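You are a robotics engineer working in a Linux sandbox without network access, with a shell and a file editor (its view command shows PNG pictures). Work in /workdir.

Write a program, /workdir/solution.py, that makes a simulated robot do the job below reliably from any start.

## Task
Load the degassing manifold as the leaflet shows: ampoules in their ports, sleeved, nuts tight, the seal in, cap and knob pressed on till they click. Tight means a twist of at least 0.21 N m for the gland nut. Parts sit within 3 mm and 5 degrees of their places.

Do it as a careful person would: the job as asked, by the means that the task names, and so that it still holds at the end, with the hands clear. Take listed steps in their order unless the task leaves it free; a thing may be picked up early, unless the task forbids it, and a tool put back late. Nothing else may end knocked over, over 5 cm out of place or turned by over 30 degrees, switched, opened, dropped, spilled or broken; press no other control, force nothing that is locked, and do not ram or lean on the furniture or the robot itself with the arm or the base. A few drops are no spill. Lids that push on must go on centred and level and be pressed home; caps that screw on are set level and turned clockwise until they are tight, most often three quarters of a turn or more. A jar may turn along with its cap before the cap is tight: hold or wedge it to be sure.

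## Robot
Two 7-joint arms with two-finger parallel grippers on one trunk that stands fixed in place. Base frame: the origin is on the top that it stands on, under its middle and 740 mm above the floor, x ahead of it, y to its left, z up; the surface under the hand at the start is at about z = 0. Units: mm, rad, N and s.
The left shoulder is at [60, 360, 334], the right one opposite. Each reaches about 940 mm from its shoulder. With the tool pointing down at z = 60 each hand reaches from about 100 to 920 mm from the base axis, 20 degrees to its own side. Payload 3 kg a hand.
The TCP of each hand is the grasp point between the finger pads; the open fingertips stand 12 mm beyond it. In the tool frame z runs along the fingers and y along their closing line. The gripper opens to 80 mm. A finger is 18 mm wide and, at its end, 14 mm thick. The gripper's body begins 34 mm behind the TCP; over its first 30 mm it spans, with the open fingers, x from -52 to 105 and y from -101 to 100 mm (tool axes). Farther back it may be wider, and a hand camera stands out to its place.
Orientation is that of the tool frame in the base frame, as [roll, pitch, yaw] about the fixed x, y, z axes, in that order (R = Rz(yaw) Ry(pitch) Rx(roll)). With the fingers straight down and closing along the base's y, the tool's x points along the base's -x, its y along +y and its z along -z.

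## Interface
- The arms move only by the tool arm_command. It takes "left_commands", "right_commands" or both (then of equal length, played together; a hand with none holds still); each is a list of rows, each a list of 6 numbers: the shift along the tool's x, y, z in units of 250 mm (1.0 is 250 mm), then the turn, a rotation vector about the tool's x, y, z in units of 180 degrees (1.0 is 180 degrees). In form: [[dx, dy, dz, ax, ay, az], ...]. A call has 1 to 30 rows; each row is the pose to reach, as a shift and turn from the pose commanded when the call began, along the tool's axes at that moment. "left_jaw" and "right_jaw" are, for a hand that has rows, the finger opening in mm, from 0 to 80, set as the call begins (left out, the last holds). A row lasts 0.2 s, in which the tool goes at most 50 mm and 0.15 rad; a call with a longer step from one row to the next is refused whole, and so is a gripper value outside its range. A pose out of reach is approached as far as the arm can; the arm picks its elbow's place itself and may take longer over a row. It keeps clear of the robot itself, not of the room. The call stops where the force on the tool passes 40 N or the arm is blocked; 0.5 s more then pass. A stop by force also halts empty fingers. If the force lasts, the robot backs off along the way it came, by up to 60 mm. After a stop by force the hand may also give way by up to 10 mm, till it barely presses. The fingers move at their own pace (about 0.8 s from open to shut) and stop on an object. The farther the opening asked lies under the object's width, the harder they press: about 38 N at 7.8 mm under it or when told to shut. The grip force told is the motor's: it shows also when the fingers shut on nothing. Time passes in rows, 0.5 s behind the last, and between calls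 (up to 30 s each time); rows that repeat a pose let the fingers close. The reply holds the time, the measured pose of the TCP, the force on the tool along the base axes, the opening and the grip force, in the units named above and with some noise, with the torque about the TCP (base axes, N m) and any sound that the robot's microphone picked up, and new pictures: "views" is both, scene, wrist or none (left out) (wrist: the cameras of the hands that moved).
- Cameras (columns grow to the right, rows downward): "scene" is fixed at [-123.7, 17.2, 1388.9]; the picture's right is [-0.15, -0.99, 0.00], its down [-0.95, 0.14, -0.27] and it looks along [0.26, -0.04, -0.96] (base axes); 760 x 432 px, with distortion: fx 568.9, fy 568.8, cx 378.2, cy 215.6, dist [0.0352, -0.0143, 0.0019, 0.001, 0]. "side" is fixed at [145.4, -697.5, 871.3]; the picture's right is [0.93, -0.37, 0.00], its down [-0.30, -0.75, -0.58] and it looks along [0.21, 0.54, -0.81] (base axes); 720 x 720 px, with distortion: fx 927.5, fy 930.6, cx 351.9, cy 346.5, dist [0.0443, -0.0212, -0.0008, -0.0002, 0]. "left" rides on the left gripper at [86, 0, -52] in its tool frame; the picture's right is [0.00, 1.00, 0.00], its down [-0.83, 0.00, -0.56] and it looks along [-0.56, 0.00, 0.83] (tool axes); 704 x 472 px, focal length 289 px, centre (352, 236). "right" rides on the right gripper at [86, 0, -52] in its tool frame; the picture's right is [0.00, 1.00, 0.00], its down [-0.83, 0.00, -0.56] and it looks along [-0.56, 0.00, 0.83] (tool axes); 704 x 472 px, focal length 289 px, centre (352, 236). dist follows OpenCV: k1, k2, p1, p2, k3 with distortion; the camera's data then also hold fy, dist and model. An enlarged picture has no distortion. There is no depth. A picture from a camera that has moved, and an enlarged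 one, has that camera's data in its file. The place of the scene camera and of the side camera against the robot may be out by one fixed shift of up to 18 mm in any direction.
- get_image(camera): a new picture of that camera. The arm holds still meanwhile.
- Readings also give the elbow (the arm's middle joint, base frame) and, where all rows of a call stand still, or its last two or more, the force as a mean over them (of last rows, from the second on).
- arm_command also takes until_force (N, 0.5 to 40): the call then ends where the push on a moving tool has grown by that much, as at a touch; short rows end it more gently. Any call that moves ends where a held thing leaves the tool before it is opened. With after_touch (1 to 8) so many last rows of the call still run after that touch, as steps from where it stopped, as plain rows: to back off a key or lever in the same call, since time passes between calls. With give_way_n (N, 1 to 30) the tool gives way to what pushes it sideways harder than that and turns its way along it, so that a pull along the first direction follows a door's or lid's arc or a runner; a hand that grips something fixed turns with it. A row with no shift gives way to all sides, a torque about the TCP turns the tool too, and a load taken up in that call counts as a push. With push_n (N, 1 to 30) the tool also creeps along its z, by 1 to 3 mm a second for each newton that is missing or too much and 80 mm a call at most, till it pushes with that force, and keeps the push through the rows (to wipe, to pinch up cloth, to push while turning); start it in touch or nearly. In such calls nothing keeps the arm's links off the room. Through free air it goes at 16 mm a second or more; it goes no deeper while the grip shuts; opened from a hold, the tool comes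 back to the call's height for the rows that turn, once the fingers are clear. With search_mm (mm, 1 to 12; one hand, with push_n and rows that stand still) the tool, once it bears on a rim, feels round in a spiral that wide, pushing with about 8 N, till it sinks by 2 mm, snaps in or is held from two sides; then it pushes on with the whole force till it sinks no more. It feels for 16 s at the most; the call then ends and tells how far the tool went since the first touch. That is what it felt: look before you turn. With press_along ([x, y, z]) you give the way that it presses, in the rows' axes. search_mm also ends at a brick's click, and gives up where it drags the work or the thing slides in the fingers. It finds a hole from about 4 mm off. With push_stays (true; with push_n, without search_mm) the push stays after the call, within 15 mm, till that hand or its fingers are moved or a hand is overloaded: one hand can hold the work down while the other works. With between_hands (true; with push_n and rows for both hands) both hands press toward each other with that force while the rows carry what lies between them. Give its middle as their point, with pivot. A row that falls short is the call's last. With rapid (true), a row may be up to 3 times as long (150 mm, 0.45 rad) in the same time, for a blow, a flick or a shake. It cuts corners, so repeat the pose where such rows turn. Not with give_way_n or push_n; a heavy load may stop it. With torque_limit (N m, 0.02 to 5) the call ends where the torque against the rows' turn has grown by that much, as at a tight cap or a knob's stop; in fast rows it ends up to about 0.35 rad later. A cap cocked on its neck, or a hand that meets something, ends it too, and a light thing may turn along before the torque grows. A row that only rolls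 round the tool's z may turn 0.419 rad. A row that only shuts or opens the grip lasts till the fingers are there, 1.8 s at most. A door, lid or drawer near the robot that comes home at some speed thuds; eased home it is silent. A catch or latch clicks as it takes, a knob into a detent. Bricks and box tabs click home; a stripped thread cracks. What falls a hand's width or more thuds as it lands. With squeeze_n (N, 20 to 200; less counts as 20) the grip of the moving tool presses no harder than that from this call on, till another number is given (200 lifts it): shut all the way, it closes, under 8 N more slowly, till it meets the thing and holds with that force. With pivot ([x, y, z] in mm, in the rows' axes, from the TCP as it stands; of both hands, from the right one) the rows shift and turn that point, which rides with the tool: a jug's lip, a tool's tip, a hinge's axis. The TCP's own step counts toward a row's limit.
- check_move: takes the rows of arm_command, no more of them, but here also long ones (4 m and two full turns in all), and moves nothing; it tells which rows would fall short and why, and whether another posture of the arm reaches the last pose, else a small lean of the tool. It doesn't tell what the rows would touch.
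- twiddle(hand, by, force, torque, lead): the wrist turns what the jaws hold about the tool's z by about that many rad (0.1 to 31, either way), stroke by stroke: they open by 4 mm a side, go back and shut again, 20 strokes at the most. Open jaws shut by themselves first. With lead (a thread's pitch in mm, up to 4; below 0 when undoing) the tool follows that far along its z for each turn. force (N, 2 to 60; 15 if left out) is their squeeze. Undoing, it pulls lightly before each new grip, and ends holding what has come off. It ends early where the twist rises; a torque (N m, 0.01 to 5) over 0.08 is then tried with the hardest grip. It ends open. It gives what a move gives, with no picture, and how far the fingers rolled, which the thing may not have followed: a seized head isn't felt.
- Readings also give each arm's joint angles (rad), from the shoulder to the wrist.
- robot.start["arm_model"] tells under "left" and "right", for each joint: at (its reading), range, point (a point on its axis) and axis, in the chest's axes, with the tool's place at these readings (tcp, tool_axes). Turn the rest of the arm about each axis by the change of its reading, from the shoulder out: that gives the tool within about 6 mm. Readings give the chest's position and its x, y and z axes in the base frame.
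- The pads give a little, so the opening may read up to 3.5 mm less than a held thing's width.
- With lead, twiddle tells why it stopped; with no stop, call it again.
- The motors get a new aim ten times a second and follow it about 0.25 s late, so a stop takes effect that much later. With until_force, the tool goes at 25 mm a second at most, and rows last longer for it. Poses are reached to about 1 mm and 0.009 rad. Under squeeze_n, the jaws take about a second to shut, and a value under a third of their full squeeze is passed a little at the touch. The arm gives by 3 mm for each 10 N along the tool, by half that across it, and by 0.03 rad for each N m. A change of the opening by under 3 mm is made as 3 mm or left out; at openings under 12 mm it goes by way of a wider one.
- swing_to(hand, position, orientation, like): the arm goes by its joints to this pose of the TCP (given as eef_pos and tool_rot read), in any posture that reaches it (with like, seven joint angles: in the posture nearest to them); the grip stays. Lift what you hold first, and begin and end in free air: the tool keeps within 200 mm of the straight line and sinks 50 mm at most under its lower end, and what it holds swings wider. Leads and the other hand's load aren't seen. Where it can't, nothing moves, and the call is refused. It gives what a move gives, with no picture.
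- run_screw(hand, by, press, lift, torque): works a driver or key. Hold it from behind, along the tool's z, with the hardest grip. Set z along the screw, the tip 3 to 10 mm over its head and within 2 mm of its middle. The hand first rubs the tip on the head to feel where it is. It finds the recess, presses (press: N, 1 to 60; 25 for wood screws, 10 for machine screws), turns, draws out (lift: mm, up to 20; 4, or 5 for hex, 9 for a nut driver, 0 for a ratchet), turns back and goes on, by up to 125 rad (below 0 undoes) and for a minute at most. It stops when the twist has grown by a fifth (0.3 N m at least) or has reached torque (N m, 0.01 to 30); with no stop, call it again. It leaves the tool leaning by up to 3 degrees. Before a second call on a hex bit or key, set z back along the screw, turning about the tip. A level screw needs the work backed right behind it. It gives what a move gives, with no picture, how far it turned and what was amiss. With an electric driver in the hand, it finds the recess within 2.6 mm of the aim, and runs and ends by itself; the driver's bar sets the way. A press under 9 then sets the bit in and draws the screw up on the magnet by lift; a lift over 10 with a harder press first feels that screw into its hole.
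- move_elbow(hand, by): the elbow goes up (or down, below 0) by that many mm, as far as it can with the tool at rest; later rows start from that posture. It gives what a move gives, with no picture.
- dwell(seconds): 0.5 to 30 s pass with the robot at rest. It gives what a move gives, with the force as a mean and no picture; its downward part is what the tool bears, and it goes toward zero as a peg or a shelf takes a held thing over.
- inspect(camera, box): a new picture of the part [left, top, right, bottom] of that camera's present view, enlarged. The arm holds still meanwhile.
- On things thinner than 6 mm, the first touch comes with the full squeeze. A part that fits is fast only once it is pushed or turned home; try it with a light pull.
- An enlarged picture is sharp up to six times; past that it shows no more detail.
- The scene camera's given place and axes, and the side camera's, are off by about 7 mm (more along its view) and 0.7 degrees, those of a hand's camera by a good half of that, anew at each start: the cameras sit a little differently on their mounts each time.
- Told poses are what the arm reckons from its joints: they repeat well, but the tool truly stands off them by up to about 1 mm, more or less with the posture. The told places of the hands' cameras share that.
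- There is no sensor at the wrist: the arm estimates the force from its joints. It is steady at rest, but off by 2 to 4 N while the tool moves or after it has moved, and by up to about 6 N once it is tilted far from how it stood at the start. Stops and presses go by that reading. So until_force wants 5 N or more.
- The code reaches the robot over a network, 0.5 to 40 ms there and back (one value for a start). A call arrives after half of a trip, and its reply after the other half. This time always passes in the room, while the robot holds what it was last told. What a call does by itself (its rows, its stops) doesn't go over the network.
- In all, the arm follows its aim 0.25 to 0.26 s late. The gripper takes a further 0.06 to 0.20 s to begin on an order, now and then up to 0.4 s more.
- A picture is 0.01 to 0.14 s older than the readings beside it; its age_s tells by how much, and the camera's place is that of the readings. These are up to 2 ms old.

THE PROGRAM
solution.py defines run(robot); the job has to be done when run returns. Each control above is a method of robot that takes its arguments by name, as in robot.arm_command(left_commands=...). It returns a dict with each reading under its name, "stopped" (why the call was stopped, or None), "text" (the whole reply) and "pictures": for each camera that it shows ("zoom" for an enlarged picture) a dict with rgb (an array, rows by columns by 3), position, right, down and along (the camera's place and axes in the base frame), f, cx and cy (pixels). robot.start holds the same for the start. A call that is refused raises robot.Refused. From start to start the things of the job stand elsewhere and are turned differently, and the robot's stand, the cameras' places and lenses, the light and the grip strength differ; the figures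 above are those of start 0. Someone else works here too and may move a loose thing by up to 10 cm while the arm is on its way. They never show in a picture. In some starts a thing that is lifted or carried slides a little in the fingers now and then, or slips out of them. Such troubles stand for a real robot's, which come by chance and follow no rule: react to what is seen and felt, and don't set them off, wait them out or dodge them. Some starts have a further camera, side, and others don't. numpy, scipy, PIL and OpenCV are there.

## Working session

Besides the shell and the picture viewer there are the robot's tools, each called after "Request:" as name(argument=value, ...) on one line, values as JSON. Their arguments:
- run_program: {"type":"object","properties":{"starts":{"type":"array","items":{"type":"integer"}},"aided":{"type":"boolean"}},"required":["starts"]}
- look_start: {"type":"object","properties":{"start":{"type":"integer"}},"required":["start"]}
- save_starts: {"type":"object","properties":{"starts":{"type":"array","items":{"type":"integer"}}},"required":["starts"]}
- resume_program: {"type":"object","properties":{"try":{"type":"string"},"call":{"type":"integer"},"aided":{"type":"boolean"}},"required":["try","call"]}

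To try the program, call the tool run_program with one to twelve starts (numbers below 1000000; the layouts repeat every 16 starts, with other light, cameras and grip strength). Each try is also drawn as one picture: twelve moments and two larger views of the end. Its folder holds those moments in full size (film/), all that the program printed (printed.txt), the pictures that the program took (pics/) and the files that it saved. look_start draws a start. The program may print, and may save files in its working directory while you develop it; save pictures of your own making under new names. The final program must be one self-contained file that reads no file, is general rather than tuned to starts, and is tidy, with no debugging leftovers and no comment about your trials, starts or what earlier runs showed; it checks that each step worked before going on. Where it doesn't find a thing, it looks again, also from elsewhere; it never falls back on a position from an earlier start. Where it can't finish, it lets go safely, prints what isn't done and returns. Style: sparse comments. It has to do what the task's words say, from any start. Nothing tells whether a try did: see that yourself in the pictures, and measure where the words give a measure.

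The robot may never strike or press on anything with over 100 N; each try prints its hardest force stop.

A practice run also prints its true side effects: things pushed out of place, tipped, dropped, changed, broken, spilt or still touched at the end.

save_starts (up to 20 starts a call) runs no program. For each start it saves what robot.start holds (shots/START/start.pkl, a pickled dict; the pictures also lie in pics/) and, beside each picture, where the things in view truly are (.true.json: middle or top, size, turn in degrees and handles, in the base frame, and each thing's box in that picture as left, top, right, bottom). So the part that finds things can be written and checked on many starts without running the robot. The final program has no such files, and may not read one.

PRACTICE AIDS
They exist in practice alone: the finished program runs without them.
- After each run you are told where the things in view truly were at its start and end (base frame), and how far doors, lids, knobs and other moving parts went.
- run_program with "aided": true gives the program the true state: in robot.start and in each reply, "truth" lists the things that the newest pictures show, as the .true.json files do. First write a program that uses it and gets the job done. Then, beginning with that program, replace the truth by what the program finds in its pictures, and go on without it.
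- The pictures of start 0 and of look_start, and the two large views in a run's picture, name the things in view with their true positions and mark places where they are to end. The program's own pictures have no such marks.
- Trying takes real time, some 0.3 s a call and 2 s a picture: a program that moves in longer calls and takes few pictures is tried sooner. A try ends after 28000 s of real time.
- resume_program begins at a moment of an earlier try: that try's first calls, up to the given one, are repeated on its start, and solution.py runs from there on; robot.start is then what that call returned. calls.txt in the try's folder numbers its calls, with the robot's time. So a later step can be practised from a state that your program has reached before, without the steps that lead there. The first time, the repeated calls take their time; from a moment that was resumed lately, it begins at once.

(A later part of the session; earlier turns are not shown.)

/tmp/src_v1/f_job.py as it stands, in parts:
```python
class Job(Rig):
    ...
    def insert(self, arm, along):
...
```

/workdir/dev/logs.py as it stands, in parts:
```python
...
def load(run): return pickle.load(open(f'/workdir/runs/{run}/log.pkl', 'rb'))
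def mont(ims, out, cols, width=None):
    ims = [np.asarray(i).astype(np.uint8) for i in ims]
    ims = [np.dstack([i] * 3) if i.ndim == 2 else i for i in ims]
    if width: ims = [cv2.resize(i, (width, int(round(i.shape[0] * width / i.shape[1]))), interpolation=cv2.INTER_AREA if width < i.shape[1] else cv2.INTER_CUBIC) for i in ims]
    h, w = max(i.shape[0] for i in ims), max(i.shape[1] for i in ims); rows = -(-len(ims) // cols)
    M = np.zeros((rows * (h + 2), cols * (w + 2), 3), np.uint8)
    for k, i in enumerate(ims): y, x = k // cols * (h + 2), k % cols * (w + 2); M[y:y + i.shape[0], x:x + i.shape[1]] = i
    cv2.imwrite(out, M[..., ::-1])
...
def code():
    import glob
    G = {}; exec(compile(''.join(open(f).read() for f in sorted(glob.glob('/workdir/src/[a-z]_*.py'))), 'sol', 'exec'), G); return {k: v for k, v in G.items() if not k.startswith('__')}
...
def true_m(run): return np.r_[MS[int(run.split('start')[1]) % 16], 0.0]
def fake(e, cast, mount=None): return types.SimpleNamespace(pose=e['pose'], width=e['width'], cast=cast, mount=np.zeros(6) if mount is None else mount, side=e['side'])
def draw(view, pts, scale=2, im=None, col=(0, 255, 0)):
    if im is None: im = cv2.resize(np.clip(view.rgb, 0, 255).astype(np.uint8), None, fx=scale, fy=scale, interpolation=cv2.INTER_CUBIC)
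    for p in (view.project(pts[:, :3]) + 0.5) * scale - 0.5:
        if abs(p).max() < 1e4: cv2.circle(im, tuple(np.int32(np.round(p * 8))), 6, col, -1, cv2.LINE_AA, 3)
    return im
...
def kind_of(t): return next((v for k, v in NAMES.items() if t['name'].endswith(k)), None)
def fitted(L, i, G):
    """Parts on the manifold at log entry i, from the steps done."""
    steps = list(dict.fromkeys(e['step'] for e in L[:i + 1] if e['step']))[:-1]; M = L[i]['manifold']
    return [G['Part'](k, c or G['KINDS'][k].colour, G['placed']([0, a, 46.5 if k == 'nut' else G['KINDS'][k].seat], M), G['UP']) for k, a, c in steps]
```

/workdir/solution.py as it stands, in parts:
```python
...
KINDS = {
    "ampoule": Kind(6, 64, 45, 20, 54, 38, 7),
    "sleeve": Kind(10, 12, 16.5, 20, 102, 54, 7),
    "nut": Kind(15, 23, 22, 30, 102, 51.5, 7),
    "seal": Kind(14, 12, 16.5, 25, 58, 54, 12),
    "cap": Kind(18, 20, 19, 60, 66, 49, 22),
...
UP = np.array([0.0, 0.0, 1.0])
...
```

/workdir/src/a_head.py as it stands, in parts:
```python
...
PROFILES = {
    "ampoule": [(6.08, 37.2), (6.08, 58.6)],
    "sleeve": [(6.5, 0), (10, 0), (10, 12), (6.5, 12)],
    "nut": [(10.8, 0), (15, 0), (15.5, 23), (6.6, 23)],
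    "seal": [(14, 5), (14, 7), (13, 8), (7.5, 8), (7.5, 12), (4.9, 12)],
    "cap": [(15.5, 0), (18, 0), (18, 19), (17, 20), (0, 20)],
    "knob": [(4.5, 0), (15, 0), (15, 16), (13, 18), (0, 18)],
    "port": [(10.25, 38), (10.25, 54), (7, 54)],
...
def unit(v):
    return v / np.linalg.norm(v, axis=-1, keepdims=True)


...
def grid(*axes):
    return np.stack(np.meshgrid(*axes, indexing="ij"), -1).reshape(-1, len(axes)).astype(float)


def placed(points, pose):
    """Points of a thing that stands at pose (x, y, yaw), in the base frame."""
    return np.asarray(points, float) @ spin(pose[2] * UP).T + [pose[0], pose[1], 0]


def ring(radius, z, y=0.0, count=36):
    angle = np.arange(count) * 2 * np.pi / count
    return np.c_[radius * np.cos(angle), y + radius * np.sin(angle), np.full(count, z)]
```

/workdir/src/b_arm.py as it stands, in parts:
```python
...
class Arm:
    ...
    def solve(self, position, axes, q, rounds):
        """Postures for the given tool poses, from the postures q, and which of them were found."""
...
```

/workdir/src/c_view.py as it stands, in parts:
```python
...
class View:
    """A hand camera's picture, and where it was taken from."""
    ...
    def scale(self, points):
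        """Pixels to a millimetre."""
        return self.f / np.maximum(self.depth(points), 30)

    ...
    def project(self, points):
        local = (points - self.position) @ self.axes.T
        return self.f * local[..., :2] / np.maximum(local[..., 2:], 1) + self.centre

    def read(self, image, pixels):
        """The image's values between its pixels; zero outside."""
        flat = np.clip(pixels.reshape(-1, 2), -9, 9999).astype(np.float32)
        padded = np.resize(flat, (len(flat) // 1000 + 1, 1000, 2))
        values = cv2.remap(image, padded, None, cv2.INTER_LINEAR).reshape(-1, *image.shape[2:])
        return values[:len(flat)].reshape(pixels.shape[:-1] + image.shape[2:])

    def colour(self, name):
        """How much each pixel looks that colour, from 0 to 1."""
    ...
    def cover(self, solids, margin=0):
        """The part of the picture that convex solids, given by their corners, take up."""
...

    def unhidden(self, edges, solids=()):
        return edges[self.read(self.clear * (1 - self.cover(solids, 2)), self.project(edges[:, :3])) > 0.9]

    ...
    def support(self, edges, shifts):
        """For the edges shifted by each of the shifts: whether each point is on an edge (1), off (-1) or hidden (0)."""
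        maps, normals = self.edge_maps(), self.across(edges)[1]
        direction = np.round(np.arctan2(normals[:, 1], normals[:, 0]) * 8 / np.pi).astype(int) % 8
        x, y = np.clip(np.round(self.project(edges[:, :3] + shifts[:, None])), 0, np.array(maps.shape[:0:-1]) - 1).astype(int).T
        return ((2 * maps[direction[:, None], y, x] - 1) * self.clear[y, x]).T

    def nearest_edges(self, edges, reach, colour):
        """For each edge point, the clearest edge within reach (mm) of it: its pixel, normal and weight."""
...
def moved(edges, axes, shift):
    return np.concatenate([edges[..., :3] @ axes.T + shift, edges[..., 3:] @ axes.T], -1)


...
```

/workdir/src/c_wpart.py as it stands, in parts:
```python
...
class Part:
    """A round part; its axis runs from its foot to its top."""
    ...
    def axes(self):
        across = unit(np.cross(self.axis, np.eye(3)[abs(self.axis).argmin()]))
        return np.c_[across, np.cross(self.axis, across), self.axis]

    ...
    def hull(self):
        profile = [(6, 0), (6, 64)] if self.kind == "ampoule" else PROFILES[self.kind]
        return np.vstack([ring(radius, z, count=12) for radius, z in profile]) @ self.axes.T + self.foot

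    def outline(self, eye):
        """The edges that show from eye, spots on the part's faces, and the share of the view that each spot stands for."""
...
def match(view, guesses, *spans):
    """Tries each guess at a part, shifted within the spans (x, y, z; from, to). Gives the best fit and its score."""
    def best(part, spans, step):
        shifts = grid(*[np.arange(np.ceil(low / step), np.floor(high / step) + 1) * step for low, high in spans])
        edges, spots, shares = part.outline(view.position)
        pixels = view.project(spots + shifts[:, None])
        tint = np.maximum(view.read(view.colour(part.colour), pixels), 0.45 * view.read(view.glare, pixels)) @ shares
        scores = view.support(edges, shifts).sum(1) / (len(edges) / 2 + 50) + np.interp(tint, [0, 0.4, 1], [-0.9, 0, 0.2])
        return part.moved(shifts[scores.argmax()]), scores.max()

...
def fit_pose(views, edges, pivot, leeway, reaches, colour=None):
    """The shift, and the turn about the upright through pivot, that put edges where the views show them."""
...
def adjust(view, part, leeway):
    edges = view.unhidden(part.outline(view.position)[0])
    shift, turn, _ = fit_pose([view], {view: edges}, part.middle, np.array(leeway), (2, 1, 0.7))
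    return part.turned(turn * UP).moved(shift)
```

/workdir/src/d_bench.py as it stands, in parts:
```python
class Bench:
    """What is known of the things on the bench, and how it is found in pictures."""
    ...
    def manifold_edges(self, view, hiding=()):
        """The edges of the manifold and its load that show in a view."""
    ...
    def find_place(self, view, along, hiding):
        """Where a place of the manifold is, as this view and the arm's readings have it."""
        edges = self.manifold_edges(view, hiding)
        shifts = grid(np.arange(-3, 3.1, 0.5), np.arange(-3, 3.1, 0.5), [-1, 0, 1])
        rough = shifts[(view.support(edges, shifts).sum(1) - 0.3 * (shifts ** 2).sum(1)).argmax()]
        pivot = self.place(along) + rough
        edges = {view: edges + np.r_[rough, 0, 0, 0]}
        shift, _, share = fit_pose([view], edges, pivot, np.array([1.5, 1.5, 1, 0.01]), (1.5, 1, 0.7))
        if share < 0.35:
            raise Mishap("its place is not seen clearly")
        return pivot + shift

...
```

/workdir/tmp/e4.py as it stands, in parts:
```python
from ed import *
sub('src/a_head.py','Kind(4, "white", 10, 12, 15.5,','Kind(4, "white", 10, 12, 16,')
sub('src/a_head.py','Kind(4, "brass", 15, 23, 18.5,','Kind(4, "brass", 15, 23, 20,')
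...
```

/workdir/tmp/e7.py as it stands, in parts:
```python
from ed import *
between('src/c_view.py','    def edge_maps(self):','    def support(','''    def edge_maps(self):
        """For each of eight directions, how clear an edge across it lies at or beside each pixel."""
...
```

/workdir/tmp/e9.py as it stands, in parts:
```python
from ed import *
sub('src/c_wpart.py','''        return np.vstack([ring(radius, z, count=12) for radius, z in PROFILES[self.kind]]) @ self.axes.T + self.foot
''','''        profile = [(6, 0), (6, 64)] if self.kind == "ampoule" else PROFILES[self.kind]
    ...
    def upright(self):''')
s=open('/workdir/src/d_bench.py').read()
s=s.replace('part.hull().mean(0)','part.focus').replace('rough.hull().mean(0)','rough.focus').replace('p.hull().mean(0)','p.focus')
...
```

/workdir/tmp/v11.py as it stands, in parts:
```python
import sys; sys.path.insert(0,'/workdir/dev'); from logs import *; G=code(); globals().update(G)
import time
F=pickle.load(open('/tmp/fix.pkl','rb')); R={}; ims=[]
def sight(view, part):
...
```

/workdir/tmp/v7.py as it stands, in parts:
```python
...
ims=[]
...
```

```bash
cd /workdir; cat > tmp/v12.py <<'E'
import sys; sys.path.insert(0,'/workdir/dev'); from logs import *; G=code(); globals().update(G)
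import time
F=pickle.load(open('/tmp/fix.pkl','rb')); R=[]
def place(b, view, along, hiding, lz):
    edges = b.manifold_edges(view, hiding)
    shifts = grid(np.arange(-3, 3.1, 0.5), np.arange(-3, 3.1, 0.5), [0])
    rough = shifts[(view.support(edges, shifts).sum(1) - 0.3 * (shifts ** 2).sum(1)).argmax()]
    pivot = b.place(along) + rough
    shift, _, share = fit_pose([view], {view: edges + np.r_[rough, 0, 0, 0]}, pivot, np.array([1.5, 1.5, lz, 0.01]), (1.5, 1, 0.7))
    return pivot + shift, share
def local(b, view, along, hiding, lz):
    edges = b.manifold_edges(view, hiding)
    pivot = b.place(along)
    edges = edges[(np.linalg.norm(edges[:,:2]-pivot[:2],axis=1)<18)]
    shift, _, share = fit_pose([view], {view: edges}, pivot, np.array([1.5, 1.5, lz, 0]), (2,1.5, 1, 0.7))
    return pivot + shift, share
for r in RUNS[int(sys.argv[1])::2]:
    L=load(r); cast,mount,M,rack,leaf=F[r]
    for i,e in enumerate(L):
        if e['by']!='insert' or not e['held']: continue
        k,along,c=e['step']; c=c or KINDS[k].colour
        b=Bench(); b.manifold,b.rack,b.leaflet=M,rack,leaf; b.fitted=fitted(L,i,G)
        b.fitted=[replace(p,foot=b.place(min(FITTINGS,key=lambda a:np.linalg.norm(b.place(a)[:2]-p.foot[:2])),p.foot[2])) for p in b.fitted]
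        v=View(e['pic'],fake(e,cast[e['side']],mount[e['side']])); tcp,axes=e['pose']
        T=[t for t in e['truth'] if kind_of(t)==k and np.linalg.norm(t['centre']-tcp)<45]
        if not T: continue
        foot=np.array(T[0]['centre'])-KINDS[k].height/2*UP
        z=e['held'][2][2]
        if abs(((foot-tcp)@axes)[2]-z)>2.5: continue
        nominal=Part(k,c,tcp+axes@[np.random.normal(0,0.7),0,z],UP)
        p0=match(v,[nominal.moved(d*axes[:,0]) for d in np.arange(-4,4.1,0.5)],(0,0),(0,0),(0,0))[0]
        H=[adjust(v,p0,(2,2,lz,0)).foot-foot for lz in (0,0.5,2)]+[tcp+axes@e['held'][2]-foot]
        tp=placed([0,along,0],true_m(r))
        P=[place(b,v,along,[p0.hull()],lz) for lz in (0,0.4,1)]+[local(b,v,along,[p0.hull()],0),(b.place(along),1)]
        R.append((r,k,e['side'],axes,np.array(H),np.array([p-tp for p,_ in P]),np.array([s for _,s in P])))
pickle.dump(R,open(f'/tmp/R{sys.argv[1]}.pkl','wb'))
E
cat > tmp/v12b.py <<'E'
import pickle,numpy as np
np.set_printoptions(precision=2, suppress=True, linewidth=200)
R=[x for i in (0,1) for x in pickle.load(open(f'/tmp/R{i}.pkl','rb'))]
for k in ('ampoule','sleeve','nut','seal','cap','knob'):
    S=[x for x in R if x[1]==k]
    H=np.array([x[4]@x[3] for x in S]); P=np.array([x[5]@x[3] for x in S])
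    print(k,len(S),'share min',np.min([x[6] for x in S],0))
    print('  held x mean',H[:,:,0].mean(0),'sd',H[:,:,0].std(0),' place x mean',P[:,:,0].mean(0),'sd',P[:,:,0].std(0))
    for h in range(4):
        m=P-H[:,h:h+1]; print('   h',h,'x mean',m[:,:,0].mean(0),'sd',m[:,:,0].std(0),'y sd',m[:,:,1].std(0),'max',np.hypot(m[...,0],m[...,1]).max(0))
E
(python3 tmp/v12.py 0 > /tmp/o0.txt 2>&1 &) ; python3 tmp/v12.py 1 > /tmp/o1.txt 2>&1; sleep 8; cat /tmp/o0.txt /tmp/o1.txt | tail; python3 tmp/v12b.py
```

```text
ampoule 57 share min [0.68 0.71 0.71 0.58 1.  ]
  held x mean [0.16 0.3  0.74 0.12] sd [0.57 0.56 0.5  0.37]  place x mean [-0.09 -0.19 -0.26 -0.1  -0.06] sd [0.48 0.46 0.5  0.47 0.24]
   h 0 x mean [-0.25 -0.35 -0.42 -0.26 -0.22] sd [0.51 0.51 0.55 0.54 0.57] y sd [0.36 0.37 0.38 0.32 0.45] max [1.41 1.35 1.61 2.03 1.91]
   h 1 x mean [-0.38 -0.48 -0.56 -0.4  -0.36] sd [0.51 0.51 0.55 0.54 0.56] y sd [0.36 0.37 0.37 0.32 0.45] max [1.51 1.51 1.77 1.85 1.75]
   h 2 x mean [-0.83 -0.93 -1.   -0.84 -0.8 ] sd [0.48 0.46 0.5  0.52 0.49] y sd [0.37 0.38 0.38 0.33 0.45] max [1.82 1.87 2.13 1.76 1.98]
   h 3 x mean [-0.21 -0.31 -0.39 -0.22 -0.19] sd [0.63 0.61 0.64 0.65 0.44] y sd [0.36 0.37 0.37 0.31 0.45] max [1.69 1.8  1.83 1.84 1.34]
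sleeve 57 share min [0.54 0.57 0.6  0.7  1.  ]
  held x mean [-0.24 -0.3  -0.38 -0.05] sd [0.44 0.4  0.4  0.45]  place x mean [ 0.17 -0.04 -0.21 -0.15  0.09] sd [0.37 0.34 0.37 0.28 0.3 ]
   h 0 x mean [0.41 0.2  0.03 0.09 0.32] sd [0.51 0.5  0.55 0.49 0.54] y sd [0.34 0.35 0.36 0.33 0.54] max [1.76 1.61 1.55 1.52 1.91]
   h 1 x mean [0.47 0.26 0.09 0.15 0.38] sd [0.46 0.45 0.49 0.43 0.49] y sd [0.34 0.35 0.36 0.33 0.54] max [1.62 1.31 1.26 1.22 1.87]
   h 2 x mean [0.55 0.34 0.17 0.23 0.47] sd [0.44 0.41 0.43 0.38 0.44] y sd [0.34 0.35 0.36 0.33 0.54] max [1.75 1.39 1.08 1.16 1.79]
   h 3 x mean [ 0.22  0.01 -0.16 -0.1   0.14] sd [0.51 0.5  0.54 0.46 0.51] y sd [0.36 0.37 0.37 0.35 0.52] max [1.33 1.43 1.56 1.46 1.52]
nut 49 share min [0.69 0.7  0.7  0.39 1.  ]
  held x mean [-0.38 -0.34 -0.2  -0.06] sd [0.47 0.43 0.43 0.41]  place x mean [-0.02 -0.18 -0.36 -0.17 -0.07] sd [0.4  0.37 0.38 0.31 0.3 ]
   h 0 x mean [0.37 0.2  0.02 0.21 0.31] sd [0.52 0.49 0.49 0.44 0.51] y sd [0.34 0.34 0.35 0.35 0.52] max [1.66 1.53 1.35 1.56 1.97]
   h 1 x mean [ 0.32  0.16 -0.02  0.17  0.27] sd [0.46 0.42 0.41 0.37 0.45] y sd [0.34 0.34 0.35 0.35 0.52] max [1.64 1.28 1.06 1.18 1.85]
   h 2 x mean [ 0.18  0.02 -0.16  0.03  0.13] sd [0.49 0.43 0.41 0.39 0.41] y sd [0.34 0.35 0.35 0.35 0.52] max [1.89 1.13 1.27 1.09 1.7 ]
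   h 3 x mean [ 0.05 -0.12 -0.3  -0.11 -0.01] sd [0.5  0.48 0.48 0.44 0.48] y sd [0.3  0.3  0.31 0.31 0.48] max [1.39 1.25 1.3  1.35 1.68]
seal 10 share min [0.86 0.85 0.85 0.75 1.  ]
  held x mean [-1.12 -0.98 -0.56 -0.13] sd [0.74 0.75 0.73 0.61]  place x mean [-0.35 -0.55 -0.75 -0.48  0.07] sd [0.47 0.51 0.57 0.46 0.4 ]
   h 0 x mean [0.77 0.57 0.36 0.64 1.19] sd [0.4  0.42 0.45 0.41 0.7 ] y sd [0.41 0.4  0.4  0.43 0.63] max [1.54 1.43 1.25 1.4  2.75]
   h 1 x mean [0.64 0.44 0.23 0.5  1.05] sd [0.4  0.41 0.44 0.41 0.69] y sd [0.41 0.4  0.4  0.43 0.63] max [1.38 1.27 1.1  1.25 2.6 ]
   h 2 x mean [ 0.21  0.01 -0.2   0.08  0.63] sd [0.38 0.36 0.39 0.41 0.59] y sd [0.41 0.4  0.4  0.43 0.64] max [1.16 1.01 1.05 1.11 1.89]
   h 3 x mean [-0.22 -0.42 -0.63 -0.35  0.2 ] sd [0.67 0.68 0.71 0.67 0.73] y sd [0.32 0.31 0.31 0.35 0.57] max [1.37 1.49 1.66 1.53 1.62]
cap 10 share min [0.8  0.79 0.78 0.5  1.  ]
  held x mean [-0.65 -0.48 -0.38  0.19] sd [0.5  0.53 0.57 0.56]  place x mean [-0.51 -0.53 -0.52 -0.41  0.19] sd [0.5  0.46 0.44 0.5  0.38]
   h 0 x mean [0.14 0.11 0.12 0.23 0.83] sd [0.47 0.41 0.37 0.47 0.39] y sd [0.38 0.39 0.39 0.49 0.8 ] max [1.29 1.29 1.29 1.38 2.31]
   h 1 x mean [-0.03 -0.05 -0.04  0.07  0.67] sd [0.54 0.46 0.4  0.52 0.39] y sd [0.39 0.4  0.4  0.5  0.8 ] max [1.2  1.21 1.2  1.3  2.14]
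   h 2 x mean [-0.13 -0.16 -0.15 -0.04  0.56] sd [0.6  0.52 0.44 0.56 0.4 ] y sd [0.4 0.4 0.4 0.5 0.8] max [1.16 1.16 1.16 1.26 2.03]
   h 3 x mean [-0.7  -0.73 -0.72 -0.61 -0.01] sd [0.75 0.73 0.73 0.78 0.61] y sd [0.32 0.32 0.33 0.42 0.72] max [2.31 2.3  2.28 2.26 1.83]
knob 10 share min [0.66 0.65 0.65 0.41 1.  ]
  held x mean [-1.45 -1.17 -0.85 -0.3 ] sd [0.5  0.5  0.5  0.25]  place x mean [ 0.01 -0.2  -0.39 -0.1  -0.06] sd [0.43 0.42 0.43 0.45 0.34]
   h 0 x mean [1.46 1.25 1.05 1.35 1.39] sd [0.34 0.31 0.29 0.31 0.47] y sd [0.24 0.24 0.23 0.26 0.5 ] max [2.06 1.85 1.62 1.85 2.18]
   h 1 x mean [1.18 0.97 0.78 1.07 1.12] sd [0.35 0.32 0.29 0.31 0.47] y sd [0.24 0.23 0.23 0.26 0.5 ] max [1.79 1.57 1.35 1.57 1.92]
   h 2 x mean [0.87 0.65 0.46 0.76 0.8 ] sd [0.37 0.33 0.28 0.33 0.49] y sd [0.24 0.24 0.24 0.26 0.51] max [1.33 1.09 0.87 1.24 1.55]
   h 3 x mean [ 0.31  0.1  -0.1   0.2   0.24] sd [0.49 0.46 0.44 0.49 0.23] y sd [0.18 0.17 0.17 0.19 0.53] max [1.28 0.97 0.76 1.04 1.38]
```

```bash
cd /workdir; python3 - <<'E'
import sys; sys.path.insert(0,'/workdir/dev'); from logs import *
R=[x for i in (0,1) for x in pickle.load(open(f'/tmp/R{i}.pkl','rb'))]
for r in RUNS:
    L=load(r); M=true_m(r); T={}
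    for e in L[-12:]:
        for t in e['truth']:
            if kind_of(t) in('nut','cap','knob') and 44<t['foot_top_z'][0]<55.5 and abs(t['centre'][0]-M[0])<5: T[t['name']+str(round(t['centre'][1]/30))]=np.array(t['centre'][:2])-M[:2]
    d=np.array([[v[0],v[1]-min((93,31,-31,-93,155,-155),key=lambda a:abs(a-v[1]))] for v in T.values()])
    m=np.array([x[5][1]-x[4][1] for x in R if x[0]==r])[:,:2]
    print(r,len(d),d.mean(0) if len(d) else '',d.std(0) if len(d) else '','miss mean',m.mean(0),'sd',m.std(0))
e=L[17]; print(e['pic']['position'],e['pose'][0]+e['pose'][1]@[86.4,0,-51.5],e['pic'].keys())
E
```

```text
015_start0 6 [0. 0.] [0. 0.] miss mean [ 0.11 -0.42] sd [0.28 0.54]
015_start3 6 [0. 0.] [0. 0.] miss mean [-0.19  0.24] sd [0.38 0.47]
015_start8 6 [0. 0.] [0. 0.] miss mean [0.05 0.01] sd [0.48 0.62]Traceback (most recent call last):
  File "<stdin>", line 9, in <module>
IndexError: too many indices for array: array is 1-dimensional, but 2 were indexed
```

```bash
cd /workdir; python3 - <<'E'
import sys; sys.path.insert(0,'/workdir/dev'); from logs import *
R=[x for i in (0,1) for x in pickle.load(open(f'/tmp/R{i}.pkl','rb'))]
for r in RUNS[:10]:
  for side in ('left','right'):
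    S=[x for x in R if x[0]==r and x[2]==side and x[1] in ('sleeve','nut')]
    if len(S)<3: continue
    m=np.array([(x[5][1]-x[4][1])@x[3] for x in S]); P=np.array([x[5][1]@x[3] for x in S]); H=np.array([x[4][1]@x[3] for x in S]); H3=np.array([x[4][3]@x[3] for x in S])
    print(r,side,'miss y',m[:,1],'place',P[:,1],'held',H[:,1],'h3',H3[:,1])
L=load('019_start17');e=L[18]; print(e['pic']['position'],e['pose'][0]+e['pose'][1]@[86.4,0,-51.5],e['pic'].keys()); print([t for t in e['truth'] if 'green' in t['name']])
print(np.array([np.array(e['pic']['position'])-(e['pose'][0]+e['pose'][1]@[86.4,0,-51.5]) for e in L if e['by']=='insert']).std(0))
E
```

```text
015_start0 left miss y [ 0.5   0.08 -0.08  0.1   0.3 ] place [-0.14 -0.18 -0.34  0.18 -0.36] held [-0.64 -0.26 -0.26  0.09 -0.66] h3 [-0.56 -0.11 -0.3   0.23 -0.59]
015_start0 right miss y [ 0.07  0.15 -0.17] place [-0.1  -0.11 -0.06] held [-0.18 -0.26  0.12] h3 [-0.27 -0.34 -0.07]
015_start3 left miss y [-0.27 -0.14 -0.65 -0.11 -0.46] place [-0.14 -0.01 -0.15 -0.28  0.44] held [ 0.13  0.12  0.5  -0.17  0.9 ] h3 [-0.04 -0.07  0.26 -0.37  0.63]
015_start3 right miss y [ 0.13  0.38 -0.78] place [-0.36 -0.37 -0.34] held [-0.48 -0.75  0.45] h3 [-0.29 -0.53  0.64]
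015_start8 left miss y [ 0.11 -0.11 -0.21] place [-0.18 -0.17 -0.19] held [-0.29 -0.06  0.02] h3 [-0.34 -0.06  0.07]
015_start8 right miss y [ 0.02 -0.28 -0.17  0.7   0.29] place [-0.33 -0.31 -0.19 -0.02 -0.15] held [-0.35 -0.03 -0.02 -0.73 -0.44] h3 [-0.3   0.08  0.06 -0.64 -0.46]
019_start17 left miss y [-0.19 -0.91 -0.21] place [-0.29 -0.27 -0.31] held [-0.1   0.65 -0.11] h3 [-0.3   0.44 -0.43]
019_start17 right miss y [ 0.03 -0.1  -0.   -0.04  0.21] place [ 0.13  0.13 -0.1  -0.33 -0.41] held [ 0.11  0.24 -0.1  -0.29 -0.62] h3 [ 0.1   0.27 -0.02 -0.18 -0.6 ]
019_start18 right miss y [-0.67  0.24 -0.31 -0.29 -0.25 -0.39] place [ 0.16 -0.1   0.2   0.08  0.19 -0.13] held [ 0.83 -0.34  0.51  0.37  0.43  0.25] h3 [ 0.57 -0.52  0.3   0.13  0.19  0.12]
019_start20 left miss y [ 0.57  0.57  0.25 -0.24] place [ 0.47  0.48  0.39 -0.07] held [-0.1  -0.09  0.14  0.17] h3 [-0.12 -0.02  0.18  0.06]
019_start20 right miss y [ 0.2  -0.27  0.01] place [0.02 0.27 0.4 ] held [-0.18  0.53  0.39] h3 [-0.31  0.44  0.3 ]
019_start21 left miss y [-0.33 -0.21 -0.45] place [-0.39 -0.37 -0.21] held [-0.06 -0.16  0.24] h3 [0.15 0.01 0.39]
019_start21 right miss y [-0.66 -0.52 -0.11  0.06] place [-0.69 -1.2  -0.49 -0.91] held [-0.02 -0.68 -0.37 -0.97] h3 [-0.04 -0.55 -0.22 -0.76]
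019_start23 left miss y [ 0.36  0.45  0.15 -0.15 -0.25 -0.52  0.3   0.46] place [-0.39 -0.48 -0.3  -0.5  -0.65 -0.99 -0.59 -0.6 ] held [-0.74 -0.93 -0.45 -0.35 -0.4  -0.48 -0.89 -1.06] h3 [-0.7  -0.88 -0.51 -0.36 -0.36 -0.58 -0.88 -0.98]
[211.  201.2 175.9] [211.41 199.75 176.15] dict_keys(['position', 'right', 'down', 'along', 'f', 'cx', 'cy', 'age_s', 'rgb'])
[{'name': 'green banded ampoule', 'centre': [286.0, 243.0, 112.0], 'size': [12.0, 12.0, 64.0], 'yaw': -60.0, 'tilt': 0, 'foot_top_z': [80.0, 144.0]}]
[0.39 0.73 0.21]
```

```bash
cd /workdir; python3 - <<'E'
import sys; sys.path.insert(0,'/workdir/dev'); from logs import *
from scipy.spatial.transform import Rotation as Ro
CA=np.array([[0, 1, 0], [-0.8274, 0, -0.5616], [-0.5616, 0, 0.8274]])
for r in ('019_start17','019_start23','015_start3'):
  L=load(r)
  for side in ('left','right'):
    S=[e for e in L if e['side']==side]
    d=np.array([(np.array(e['pic']['position'])-e['pose'][0])@e['pose'][1] for e in S])
    w=np.array([Ro.from_matrix(np.array([e['pic'][k] for k in('right','down','along')])@e['pose'][1]@CA.T).as_rotvec()*1000 for e in S])
    print(r,side,d.mean(0),d.std(0),abs(d-d.mean(0)).max(0),w.mean(0),w.std(0))
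e=L[18]; print(e['pic']['position'],e['pic']['right'],e['pose'])
F=pickle.load(open('/tmp/fix.pkl','rb'))
for r in ('019_start17','019_start23','015_start3'): print({k:v*[1,1,1,1e3,1e3,1e3] for k,v in F[r][1].items()})
E
```

```text
019_start17 left [ 86.3    0.26 -51.59] [0.37 0.42 0.2 ] [0.93 0.68 0.41] [ 0.37 -0.11  0.79] [0.97 0.91 0.9 ]
019_start17 right [ 85.59   0.3  -51.12] [0.74 0.94 0.19] [2.21 1.59 0.55] [ 1.38 -0.78 -0.16] [1.08 1.   0.85]
019_start23 left [ 86.08   0.26 -51.67] [0.2 0.3 0.2] [0.89 0.8  0.43] [ 0.49 -0.63  0.13] [0.74 0.63 0.61]
019_start23 right [ 86.02   0.06 -51.33] [0.88 0.87 0.19] [1.69 1.36 0.36] [ 0.94 -0.21  0.73] [0.77 0.81 0.65]
015_start3 left [ 86.53  -0.23 -51.61] [0.35 0.3  0.16] [0.77 0.8  0.43] [ 0.83 -0.38  0.47] [0.63 0.6  0.61]
015_start3 right [ 87.17  -0.23 -51.31] [0.73 0.53 0.17] [1.58 1.11 0.48] [ 0.76 -0.2   0.31] [0.67 0.66 0.56]
[379.9 -44.8 181.3] [-0.87 -0.5  -0.  ] (array([336.3,  31. , 129.8]), array([[ 0.5 , -0.87,  0.  ],
       [-0.87, -0.5 , -0.  ],
       [ 0.  , -0.  , -1.  ]]))
{'right': array([ 3.27,  0.88, -9.21,  2.93,  2.45,  2.06]), 'left': array([-2.13,  2.32, -2.61, -3.13,  0.54,  0.85])}
{'right': array([ 0.02, -6.17, -0.98, -0.43, -2.11, -3.07]), 'left': array([-2.5 , -1.8 ,  3.09, -2.41,  3.22,  2.2 ])}
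{'right': array([-3.75, -1.96,  5.81, -6.47,  0.64,  0.12]), 'left': array([ 2.06,  0.22, -0.45, -4.62,  9.05,  7.02])}
```

```bash
cd /workdir; python3 - <<'E'
import sys; sys.path.insert(0,'/workdir/dev'); from logs import *
for r in ('019_start17','019_start23'):
  L=load(r)
  for side in ('left','right'):
    S=[e for e in L if e['side']==side]
    d=np.array([(np.array(e['pic']['position'])-e['pose'][0]-e['pose'][1]@[86.4,0,-51.5]) for e in S])
    print(r,side,d.mean(0),d.std(0))
    for by in ('calibrate','approach','insert'):
        k=[e['by']==by for e in S]; print('   ',by,d[k].mean(0),d[k].std(0))
E
```

```text
019_start17 left [ 0.57 -0.15  0.04] [0.22 0.11 0.15]
    calibrate [ 0.47 -0.2   0.24] [0.18 0.04 0.09]
    approach [ 0.53 -0.19  0.04] [0.14 0.15 0.14]
    insert [ 0.55 -0.14 -0.04] [0.22 0.07 0.14]
019_start17 right [-0.23  1.45 -0.37] [0.16 0.16 0.15]
    calibrate [-0.17  1.4  -0.35] [0.04 0.08 0.09]
    approach [-0.28  1.42 -0.42] [0.14 0.15 0.16]
    insert [-0.24  1.5  -0.34] [0.16 0.14 0.16]
019_start23 left [ 0.16 -0.48  0.16] [0.16 0.15 0.19]
    calibrate [ 0.14 -0.54  0.12] [0.03 0.02 0.09]
    approach [ 0.13 -0.47  0.15] [0.18 0.14 0.2 ]
    insert [ 0.16 -0.5   0.17] [0.15 0.17 0.19]
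019_start23 right [ 0.96  0.82 -0.29] [0.19 0.16 0.12]
    calibrate [ 0.93  1.01 -0.19] [0.1  0.11 0.05]
    approach [ 0.95  0.73 -0.28] [0.25 0.13 0.1 ]
    insert [nan nan nan] [nan nan nan]<stdin>:9: RuntimeWarning: Mean of empty slice.
numpy/_core/_methods.py:136: RuntimeWarning: invalid value encountered in divide
  ret = um.true_divide(
numpy/_core/_methods.py:222: RuntimeWarning: Degrees of freedom <= 0 for slice
  ret = _var(a, axis=axis, dtype=dtype, out=out, ddof=ddof,
numpy/_core/_methods.py:180: RuntimeWarning: invalid value encountered in divide
  arrmean = um.true_divide(arrmean, div, out=arrmean,
numpy/_core/_methods.py:211: RuntimeWarning: invalid value encountered in divide
  ret = um.true_divide(
```

```bash
cd /workdir; cat > tmp/v13.py <<'E'
import sys; sys.path.insert(0,'/workdir/dev'); from logs import *; G=code(); globals().update(G)
F=pickle.load(open('/tmp/fix.pkl','rb')); ims=[]
for k in ('knob','seal'):
  for r in ('015_start0','019_start17','019_start23','019_start28'):
    L=load(r); cast,mount,M,rack,leaf=F[r]
    for e in L:
        if e['by']=='insert' and e['held'] and e['step'][0]==k:
            v=View(e['pic'],fake(e,cast[e['side']],mount[e['side']])); tcp,axes=e['pose']
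            p=Part(k,KINDS[k].colour,tcp+axes@e['held'][2],UP)
            h=int(22*v.scale(p.middle))*3; v.rgb=255*(v.rgb/255)**0.7
            ims.append(cv2.getRectSubPix(draw(v,p.outline(v.position)[0],3),(2*h,2*h),tuple(map(float,v.project(p.middle)*3))))
mont(ims,'/workdir/tmp/a.png',4,400)
E
python3 tmp/v13.py
```

```text
(no output)
```

View /workdir/tmp/a.png

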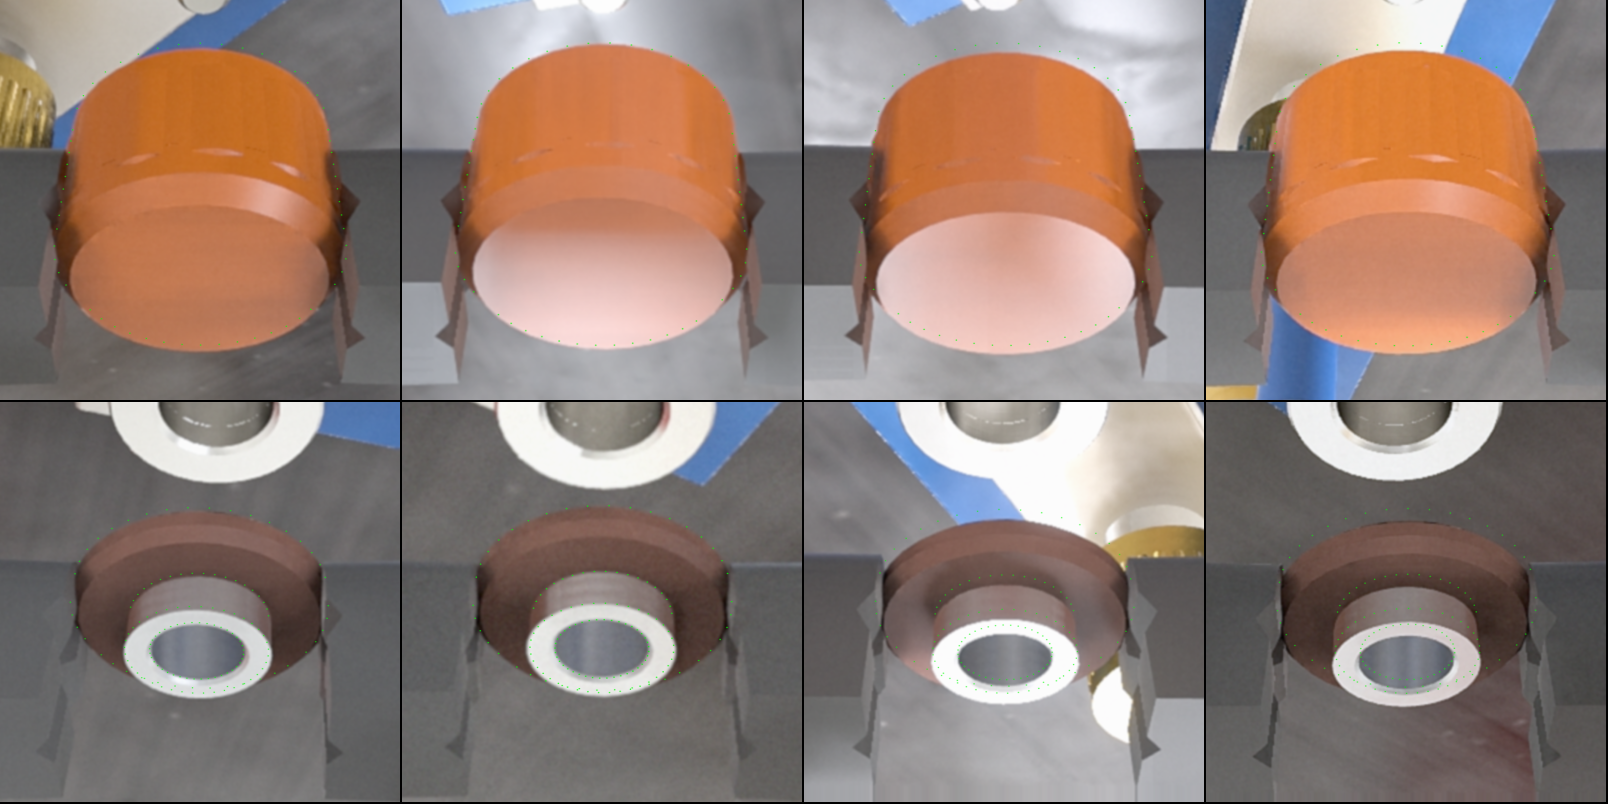

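```bash
cd /workdir; cat > tmp/v14.py <<'E'
import sys; sys.path.insert(0,'/workdir/dev'); from logs import *; G=code(); globals().update(G)
F=pickle.load(open('/tmp/fix.pkl','rb')); S={}
for r in RUNS:
    L=load(r); cast,mount,M,rack,leaf=F[r]
    for e in L:
        if e['by']=='insert' and e['held']:
            k=e['step'][0]; v=View(e['pic'],fake(e,cast[e['side']],mount[e['side']])); tcp,axes=e['pose']
            T=[t for t in e['truth'] if kind_of(t)==k and np.linalg.norm(t['centre']-tcp)<45]
            if not T: continue
            true=(np.array(T[0]['centre'])-KINDS[k].height/2*UP-tcp)@axes
            if abs(true[2]-e['held'][2][2])>2.5: continue
            f=e['held'][2].copy(); f[0]=(f[0]+true[0])/2
            p=Part(k,KINDS[k].colour,tcp+axes@f,UP); p=p.moved((adjust(v,p,(2,2,.5,0)).foot-p.foot)@axes[:,1]*axes[:,1])
            E=v.unhidden(p.outline(v.position)[0]); px,n,w=v.nearest_edges(E,1.6,None)
            d=((px-v.project(E[:,:3]))*n).sum(1); loc=E[:,:3]-p.foot; rad=np.hypot(loc[:,0],loc[:,1])
            J=np.c_[((v.project(E[:,:3]+unit(loc*[1,1,0]))-v.project(E[:,:3]))*n).sum(1),((v.project(E[:,:3]+UP)-v.project(E[:,:3]))*n).sum(1)]
            for j in range(len(E)):
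                S.setdefault((k,'side' if abs(E[j,5])>.5 else (round(rad[j],1).item(),round(loc[j,2],1).item())),[]).append(np.r_[J[j],d[j],w[j]])
for key in sorted(S,key=str):
    a=np.array(S[key]); x=np.zeros(2)
    for _ in range(10):
        w=a[:,3]/(1+((a[:,2]-a[:,:2]@x)/1.2)**2); x=np.linalg.solve(a[:,:2].T*w@a[:,:2]+3*np.eye(2),a[:,:2].T@(w*a[:,2]))
    print(key,len(a),'dr,dz',x,'w',a[:,3].mean().round(2))
E
python3 tmp/v14.py
```

```text
('ampoule', (6.1, 37.2)) 471 dr,dz [0.69 0.29] w 1.0
('ampoule', (6.1, 58.6)) 424 dr,dz [1.94 1.12] w 1.0
('cap', (17.0, 20.0)) 144 dr,dz [0.07 0.33] w 0.97
('cap', (18.0, 0.0)) 172 dr,dz [0.09 0.7 ] w 1.0
('knob', (13.0, 18.0)) 139 dr,dz [0.11 0.76] w 0.94
('knob', (15.0, 0.0)) 158 dr,dz [-0.17  0.76] w 0.99
('nut', 'side') 84 dr,dz [ 0.27 -0.01] w 0.98
('nut', (15.0, 0.0)) 854 dr,dz [0.33 0.85] w 0.97
('nut', (15.5, 23.0)) 1088 dr,dz [-0.05  0.8 ] w 0.92
('nut', (6.6, 23.0)) 1960 dr,dz [0.08 0.07] w 1.0
('seal', (13.0, 8.0)) 125 dr,dz [0.59 0.19] w 0.94
('seal', (14.0, 5.0)) 120 dr,dz [-0.07  0.61] w 0.77
('seal', (14.0, 7.0)) 2 dr,dz [0.29 0.23] w 1.0
('seal', (4.9, 12.0)) 400 dr,dz [-0.01  0.3 ] w 0.99
('seal', (7.5, 12.0)) 400 dr,dz [0.1  0.74] w 0.98
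('seal', (7.5, 8.0)) 188 dr,dz [0.01 0.64] w 0.98
('sleeve', (10.0, 0.0)) 783 dr,dz [0.44 0.66] w 0.97
('sleeve', (10.0, 12.0)) 1253 dr,dz [0.45 0.79] w 0.85
('sleeve', (6.5, 12.0)) 2280 dr,dz [-0.01  0.07] w 0.96
```

```bash
cd /workdir; python3 - <<'E'
import sys; sys.path.insert(0,'tmp'); from ed import *
sub('src/a_head.py','[(4.5, 0), (15, 0), (15, 16), (13, 18), (0, 18)]','[(4.5, 0.7), (15, 0.7), (15, 16.6), (13, 18.6), (0, 18.6)]')
sub('src/a_head.py','[(6.08, 37.2), (6.08, 58.6)]','[(6.1, 36.9), (6.1, 58.2)]')
sub('src/a_head.py','[(14, 5), (14, 7), (13, 8), (7.5, 8), (7.5, 12), (4.9, 12)]','[(14, 5.3), (14, 7.3), (13.3, 8.3), (7.5, 8.3), (7.5, 12.3), (4.9, 12.3)]')
sub('src/d_bench.py','np.arange(-3, 3.1, 0.5), [-1, 0, 1])','np.arange(-3, 3.1, 0.5), [0])')
sub('src/d_bench.py','np.array([1.5, 1.5, 1, 0.01])','np.array([1.5, 1.5, 0.4, 0.01])')
E
cat > tmp/v15.py <<'E'
import sys; sys.path.insert(0,'/workdir/dev'); from logs import *; G=code(); globals().update(G)
F=pickle.load(open('/tmp/fix.pkl','rb')); R={}; ims=[]
for r in RUNS:
    L=load(r); cast,mount,M,rack,leaf=F[r]
    for i,e in enumerate(L):
        if e['by']!='insert': continue
        k,along,c=e['step']; c=c or KINDS[k].colour
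        b=Bench(); b.manifold=M
        v=View(e['pic'],fake(e,cast[e['side']],mount[e['side']]))
        p=Part(k,c,b.place(along,46.5 if k=='nut' else KINDS[k].seat),UP)
        q,s=match(v,[p],(-2,2),(-2,2),(0,0))
        q2,s2=match(v,[p],(-1,1),(-1,1),(-3,18))
        q2=adjust(v,q2,(.7,.7,3,0))
        R.setdefault((k,bool(e['held'])),[]).append([s,s2,q2.foot[2]-p.foot[2]])
        if not e['held'] and (abs(q2.foot[2]-p.foot[2])>2 or len(R[k,False])==1):
            h=int(30*v.scale(p.focus))*2; ims.append(cv2.getRectSubPix(draw(v,q2.outline(v.position)[0],2),(2*h,2*h),tuple(map(float,v.project(p.focus)*2))))
for key in sorted(R): a=np.array(R[key]); print(key,len(a),*[np.percentile(a[:,j],[0,10,50,100]) for j in range(3)])
mont(ims[:18],'/workdir/tmp/a.png',6,250)
E
python3 tmp/v15.py
```

```text
('ampoule', False) 60 [0.76 0.82 0.91 0.95] [0.69 0.85 0.93 0.96] [-0.9  -0.17  0.8   2.46]
('ampoule', True) 60 [-1.29 -1.18 -0.99 -0.16] [-0.94 -0.83 -0.63  0.21] [-5.23 -3.4   8.07 17.72]
('cap', False) 10 [0.61 0.63 0.74 0.91] [0.56 0.74 0.89 0.95] [0.35 0.65 1.07 1.47]
('cap', True) 10 [-1.07 -0.94 -0.81 -0.69] [-0.32 -0.32 -0.31 -0.25] [14.93 15.55 16.41 18.11]
('knob', False) 10 [0.55 0.6  0.8  0.92] [0.74 0.76 0.89 0.92] [-0.17 -0.1   0.15  1.24]
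('knob', True) 10 [-0.89 -0.87 -0.77 -0.55] [-0.57 -0.56 -0.51 -0.35] [13.87 14.85 16.23 17.96]
('nut', False) 49 [0.26 0.32 0.39 0.54] [0.33 0.45 0.58 0.72] [-0.3   1.43  2.04  2.87]
('nut', True) 49 [-1.53 -1.38 -1.17 -0.75] [-1.41 -1.32 -1.05 -0.71] [-3.54 -2.82 -0.63 17.73]
('seal', False) 10 [0.89 0.93 1.04 1.19] [0.91 1.   1.06 1.21] [0.24 0.52 0.94 1.29]
('seal', True) 10 [-1.52 -1.2  -1.03 -0.61] [-0.87 -0.82 -0.74 -0.55] [-1.18 -1.16 16.38 18.16]
('sleeve', False) 57 [-0.01  0.02  0.12  0.26] [0.07 0.11 0.19 0.36] [-0.17  0.57  1.81  5.04]
('sleeve', True) 57 [-0.4  -0.3  -0.19  0.11] [-0.34 -0.22 -0.12  0.23] [-4.02 -3.56 -2.36 11.35]
```

View /workdir/tmp/a.png

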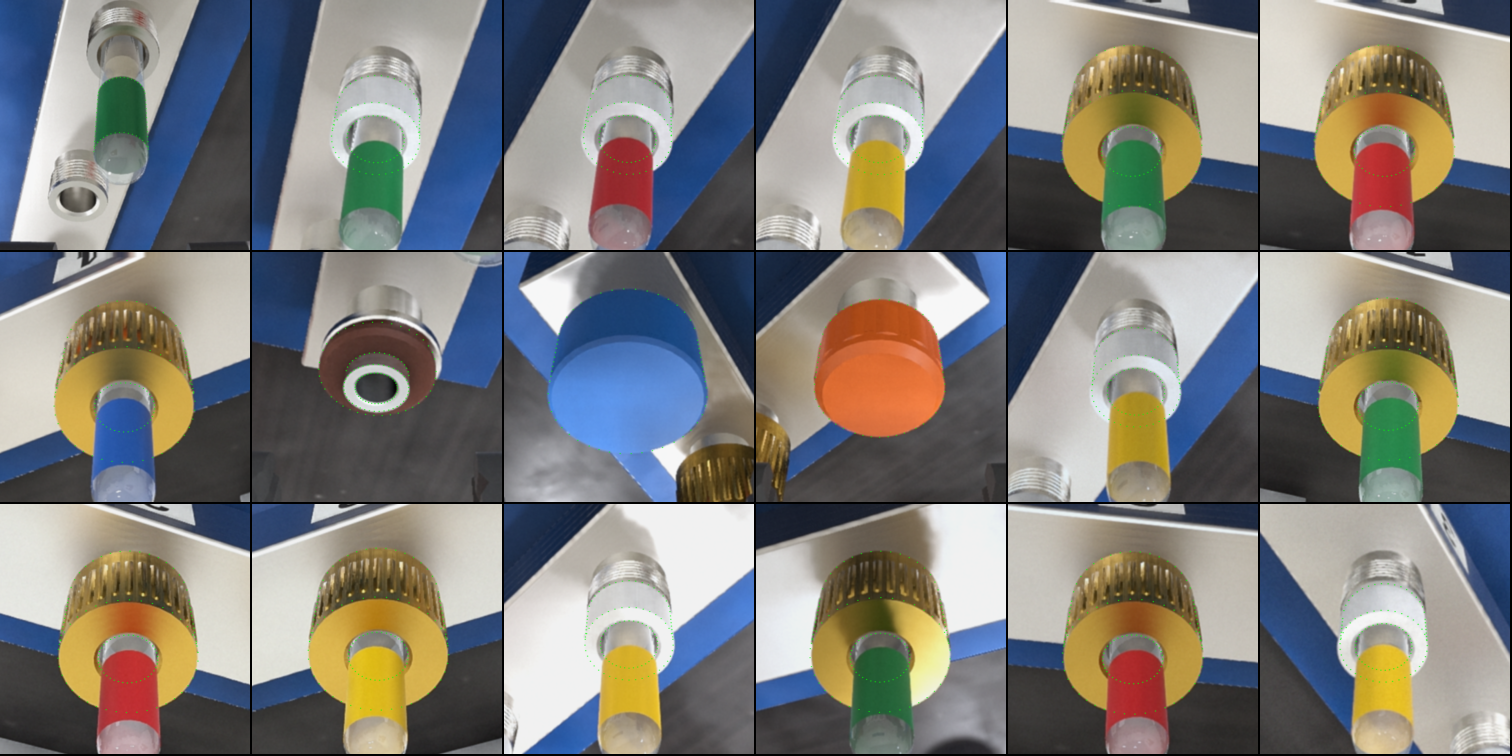

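```bash
cd /workdir; python3 - <<'E'
import sys; sys.path.insert(0,'tmp'); from ed import *
sub('src/c_view.py','''    def unhidden(self''','''    def hide(self, solids):
        self.clear = self.clear * (1 - self.cover(solids, 2))

    def unhidden(self''')
sub('src/c_wpart.py','''        tint = np.maximum(view.read(view.colour(part.colour), pixels), 0.45 * view.read(view.glare, pixels)) @ shares
''','''        seen = view.read(view.clear, pixels) * shares
        tint = np.maximum(view.read(view.colour(part.colour), pixels), 0.45 * view.read(view.glare, pixels))
        tint = (tint * seen).sum(1) / np.maximum(seen.sum(1), 0.5)
''')
sub('tmp/v15.py','''        q,s=match''','''        if k in ('sleeve','nut'): v.hide([Part('ampoule',None,b.place(along,38),UP).hull()[12:].tolist()+(b.place(along,68)+ring(6,0,count=12)).tolist()] and [b.place(along)+np.vstack([ring(6,z,count=12) for z in (68,102)])])
        q,s=match''')
E
python3 tmp/v15.py | grep -E "sleeve|nut"
```

```text
('nut', False) 49 [0.39 0.51 0.6  0.76] [0.49 0.67 0.78 0.87] [0.42 1.51 2.06 2.88]
('nut', True) 49 [-1.36 -1.25 -1.07 -0.48] [-1.31 -1.21 -0.93 -0.49] [-4.16 -2.07  2.54 17.83]
('sleeve', False) 57 [0.18 0.27 0.36 0.49] [0.27 0.34 0.43 0.58] [-1.07  0.32  1.82  5.31]
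('sleeve', True) 57 [-0.11 -0.03  0.08  0.36] [-0.09  0.01  0.13  0.46] [-4.15 -3.06 -2.2   2.05]
```

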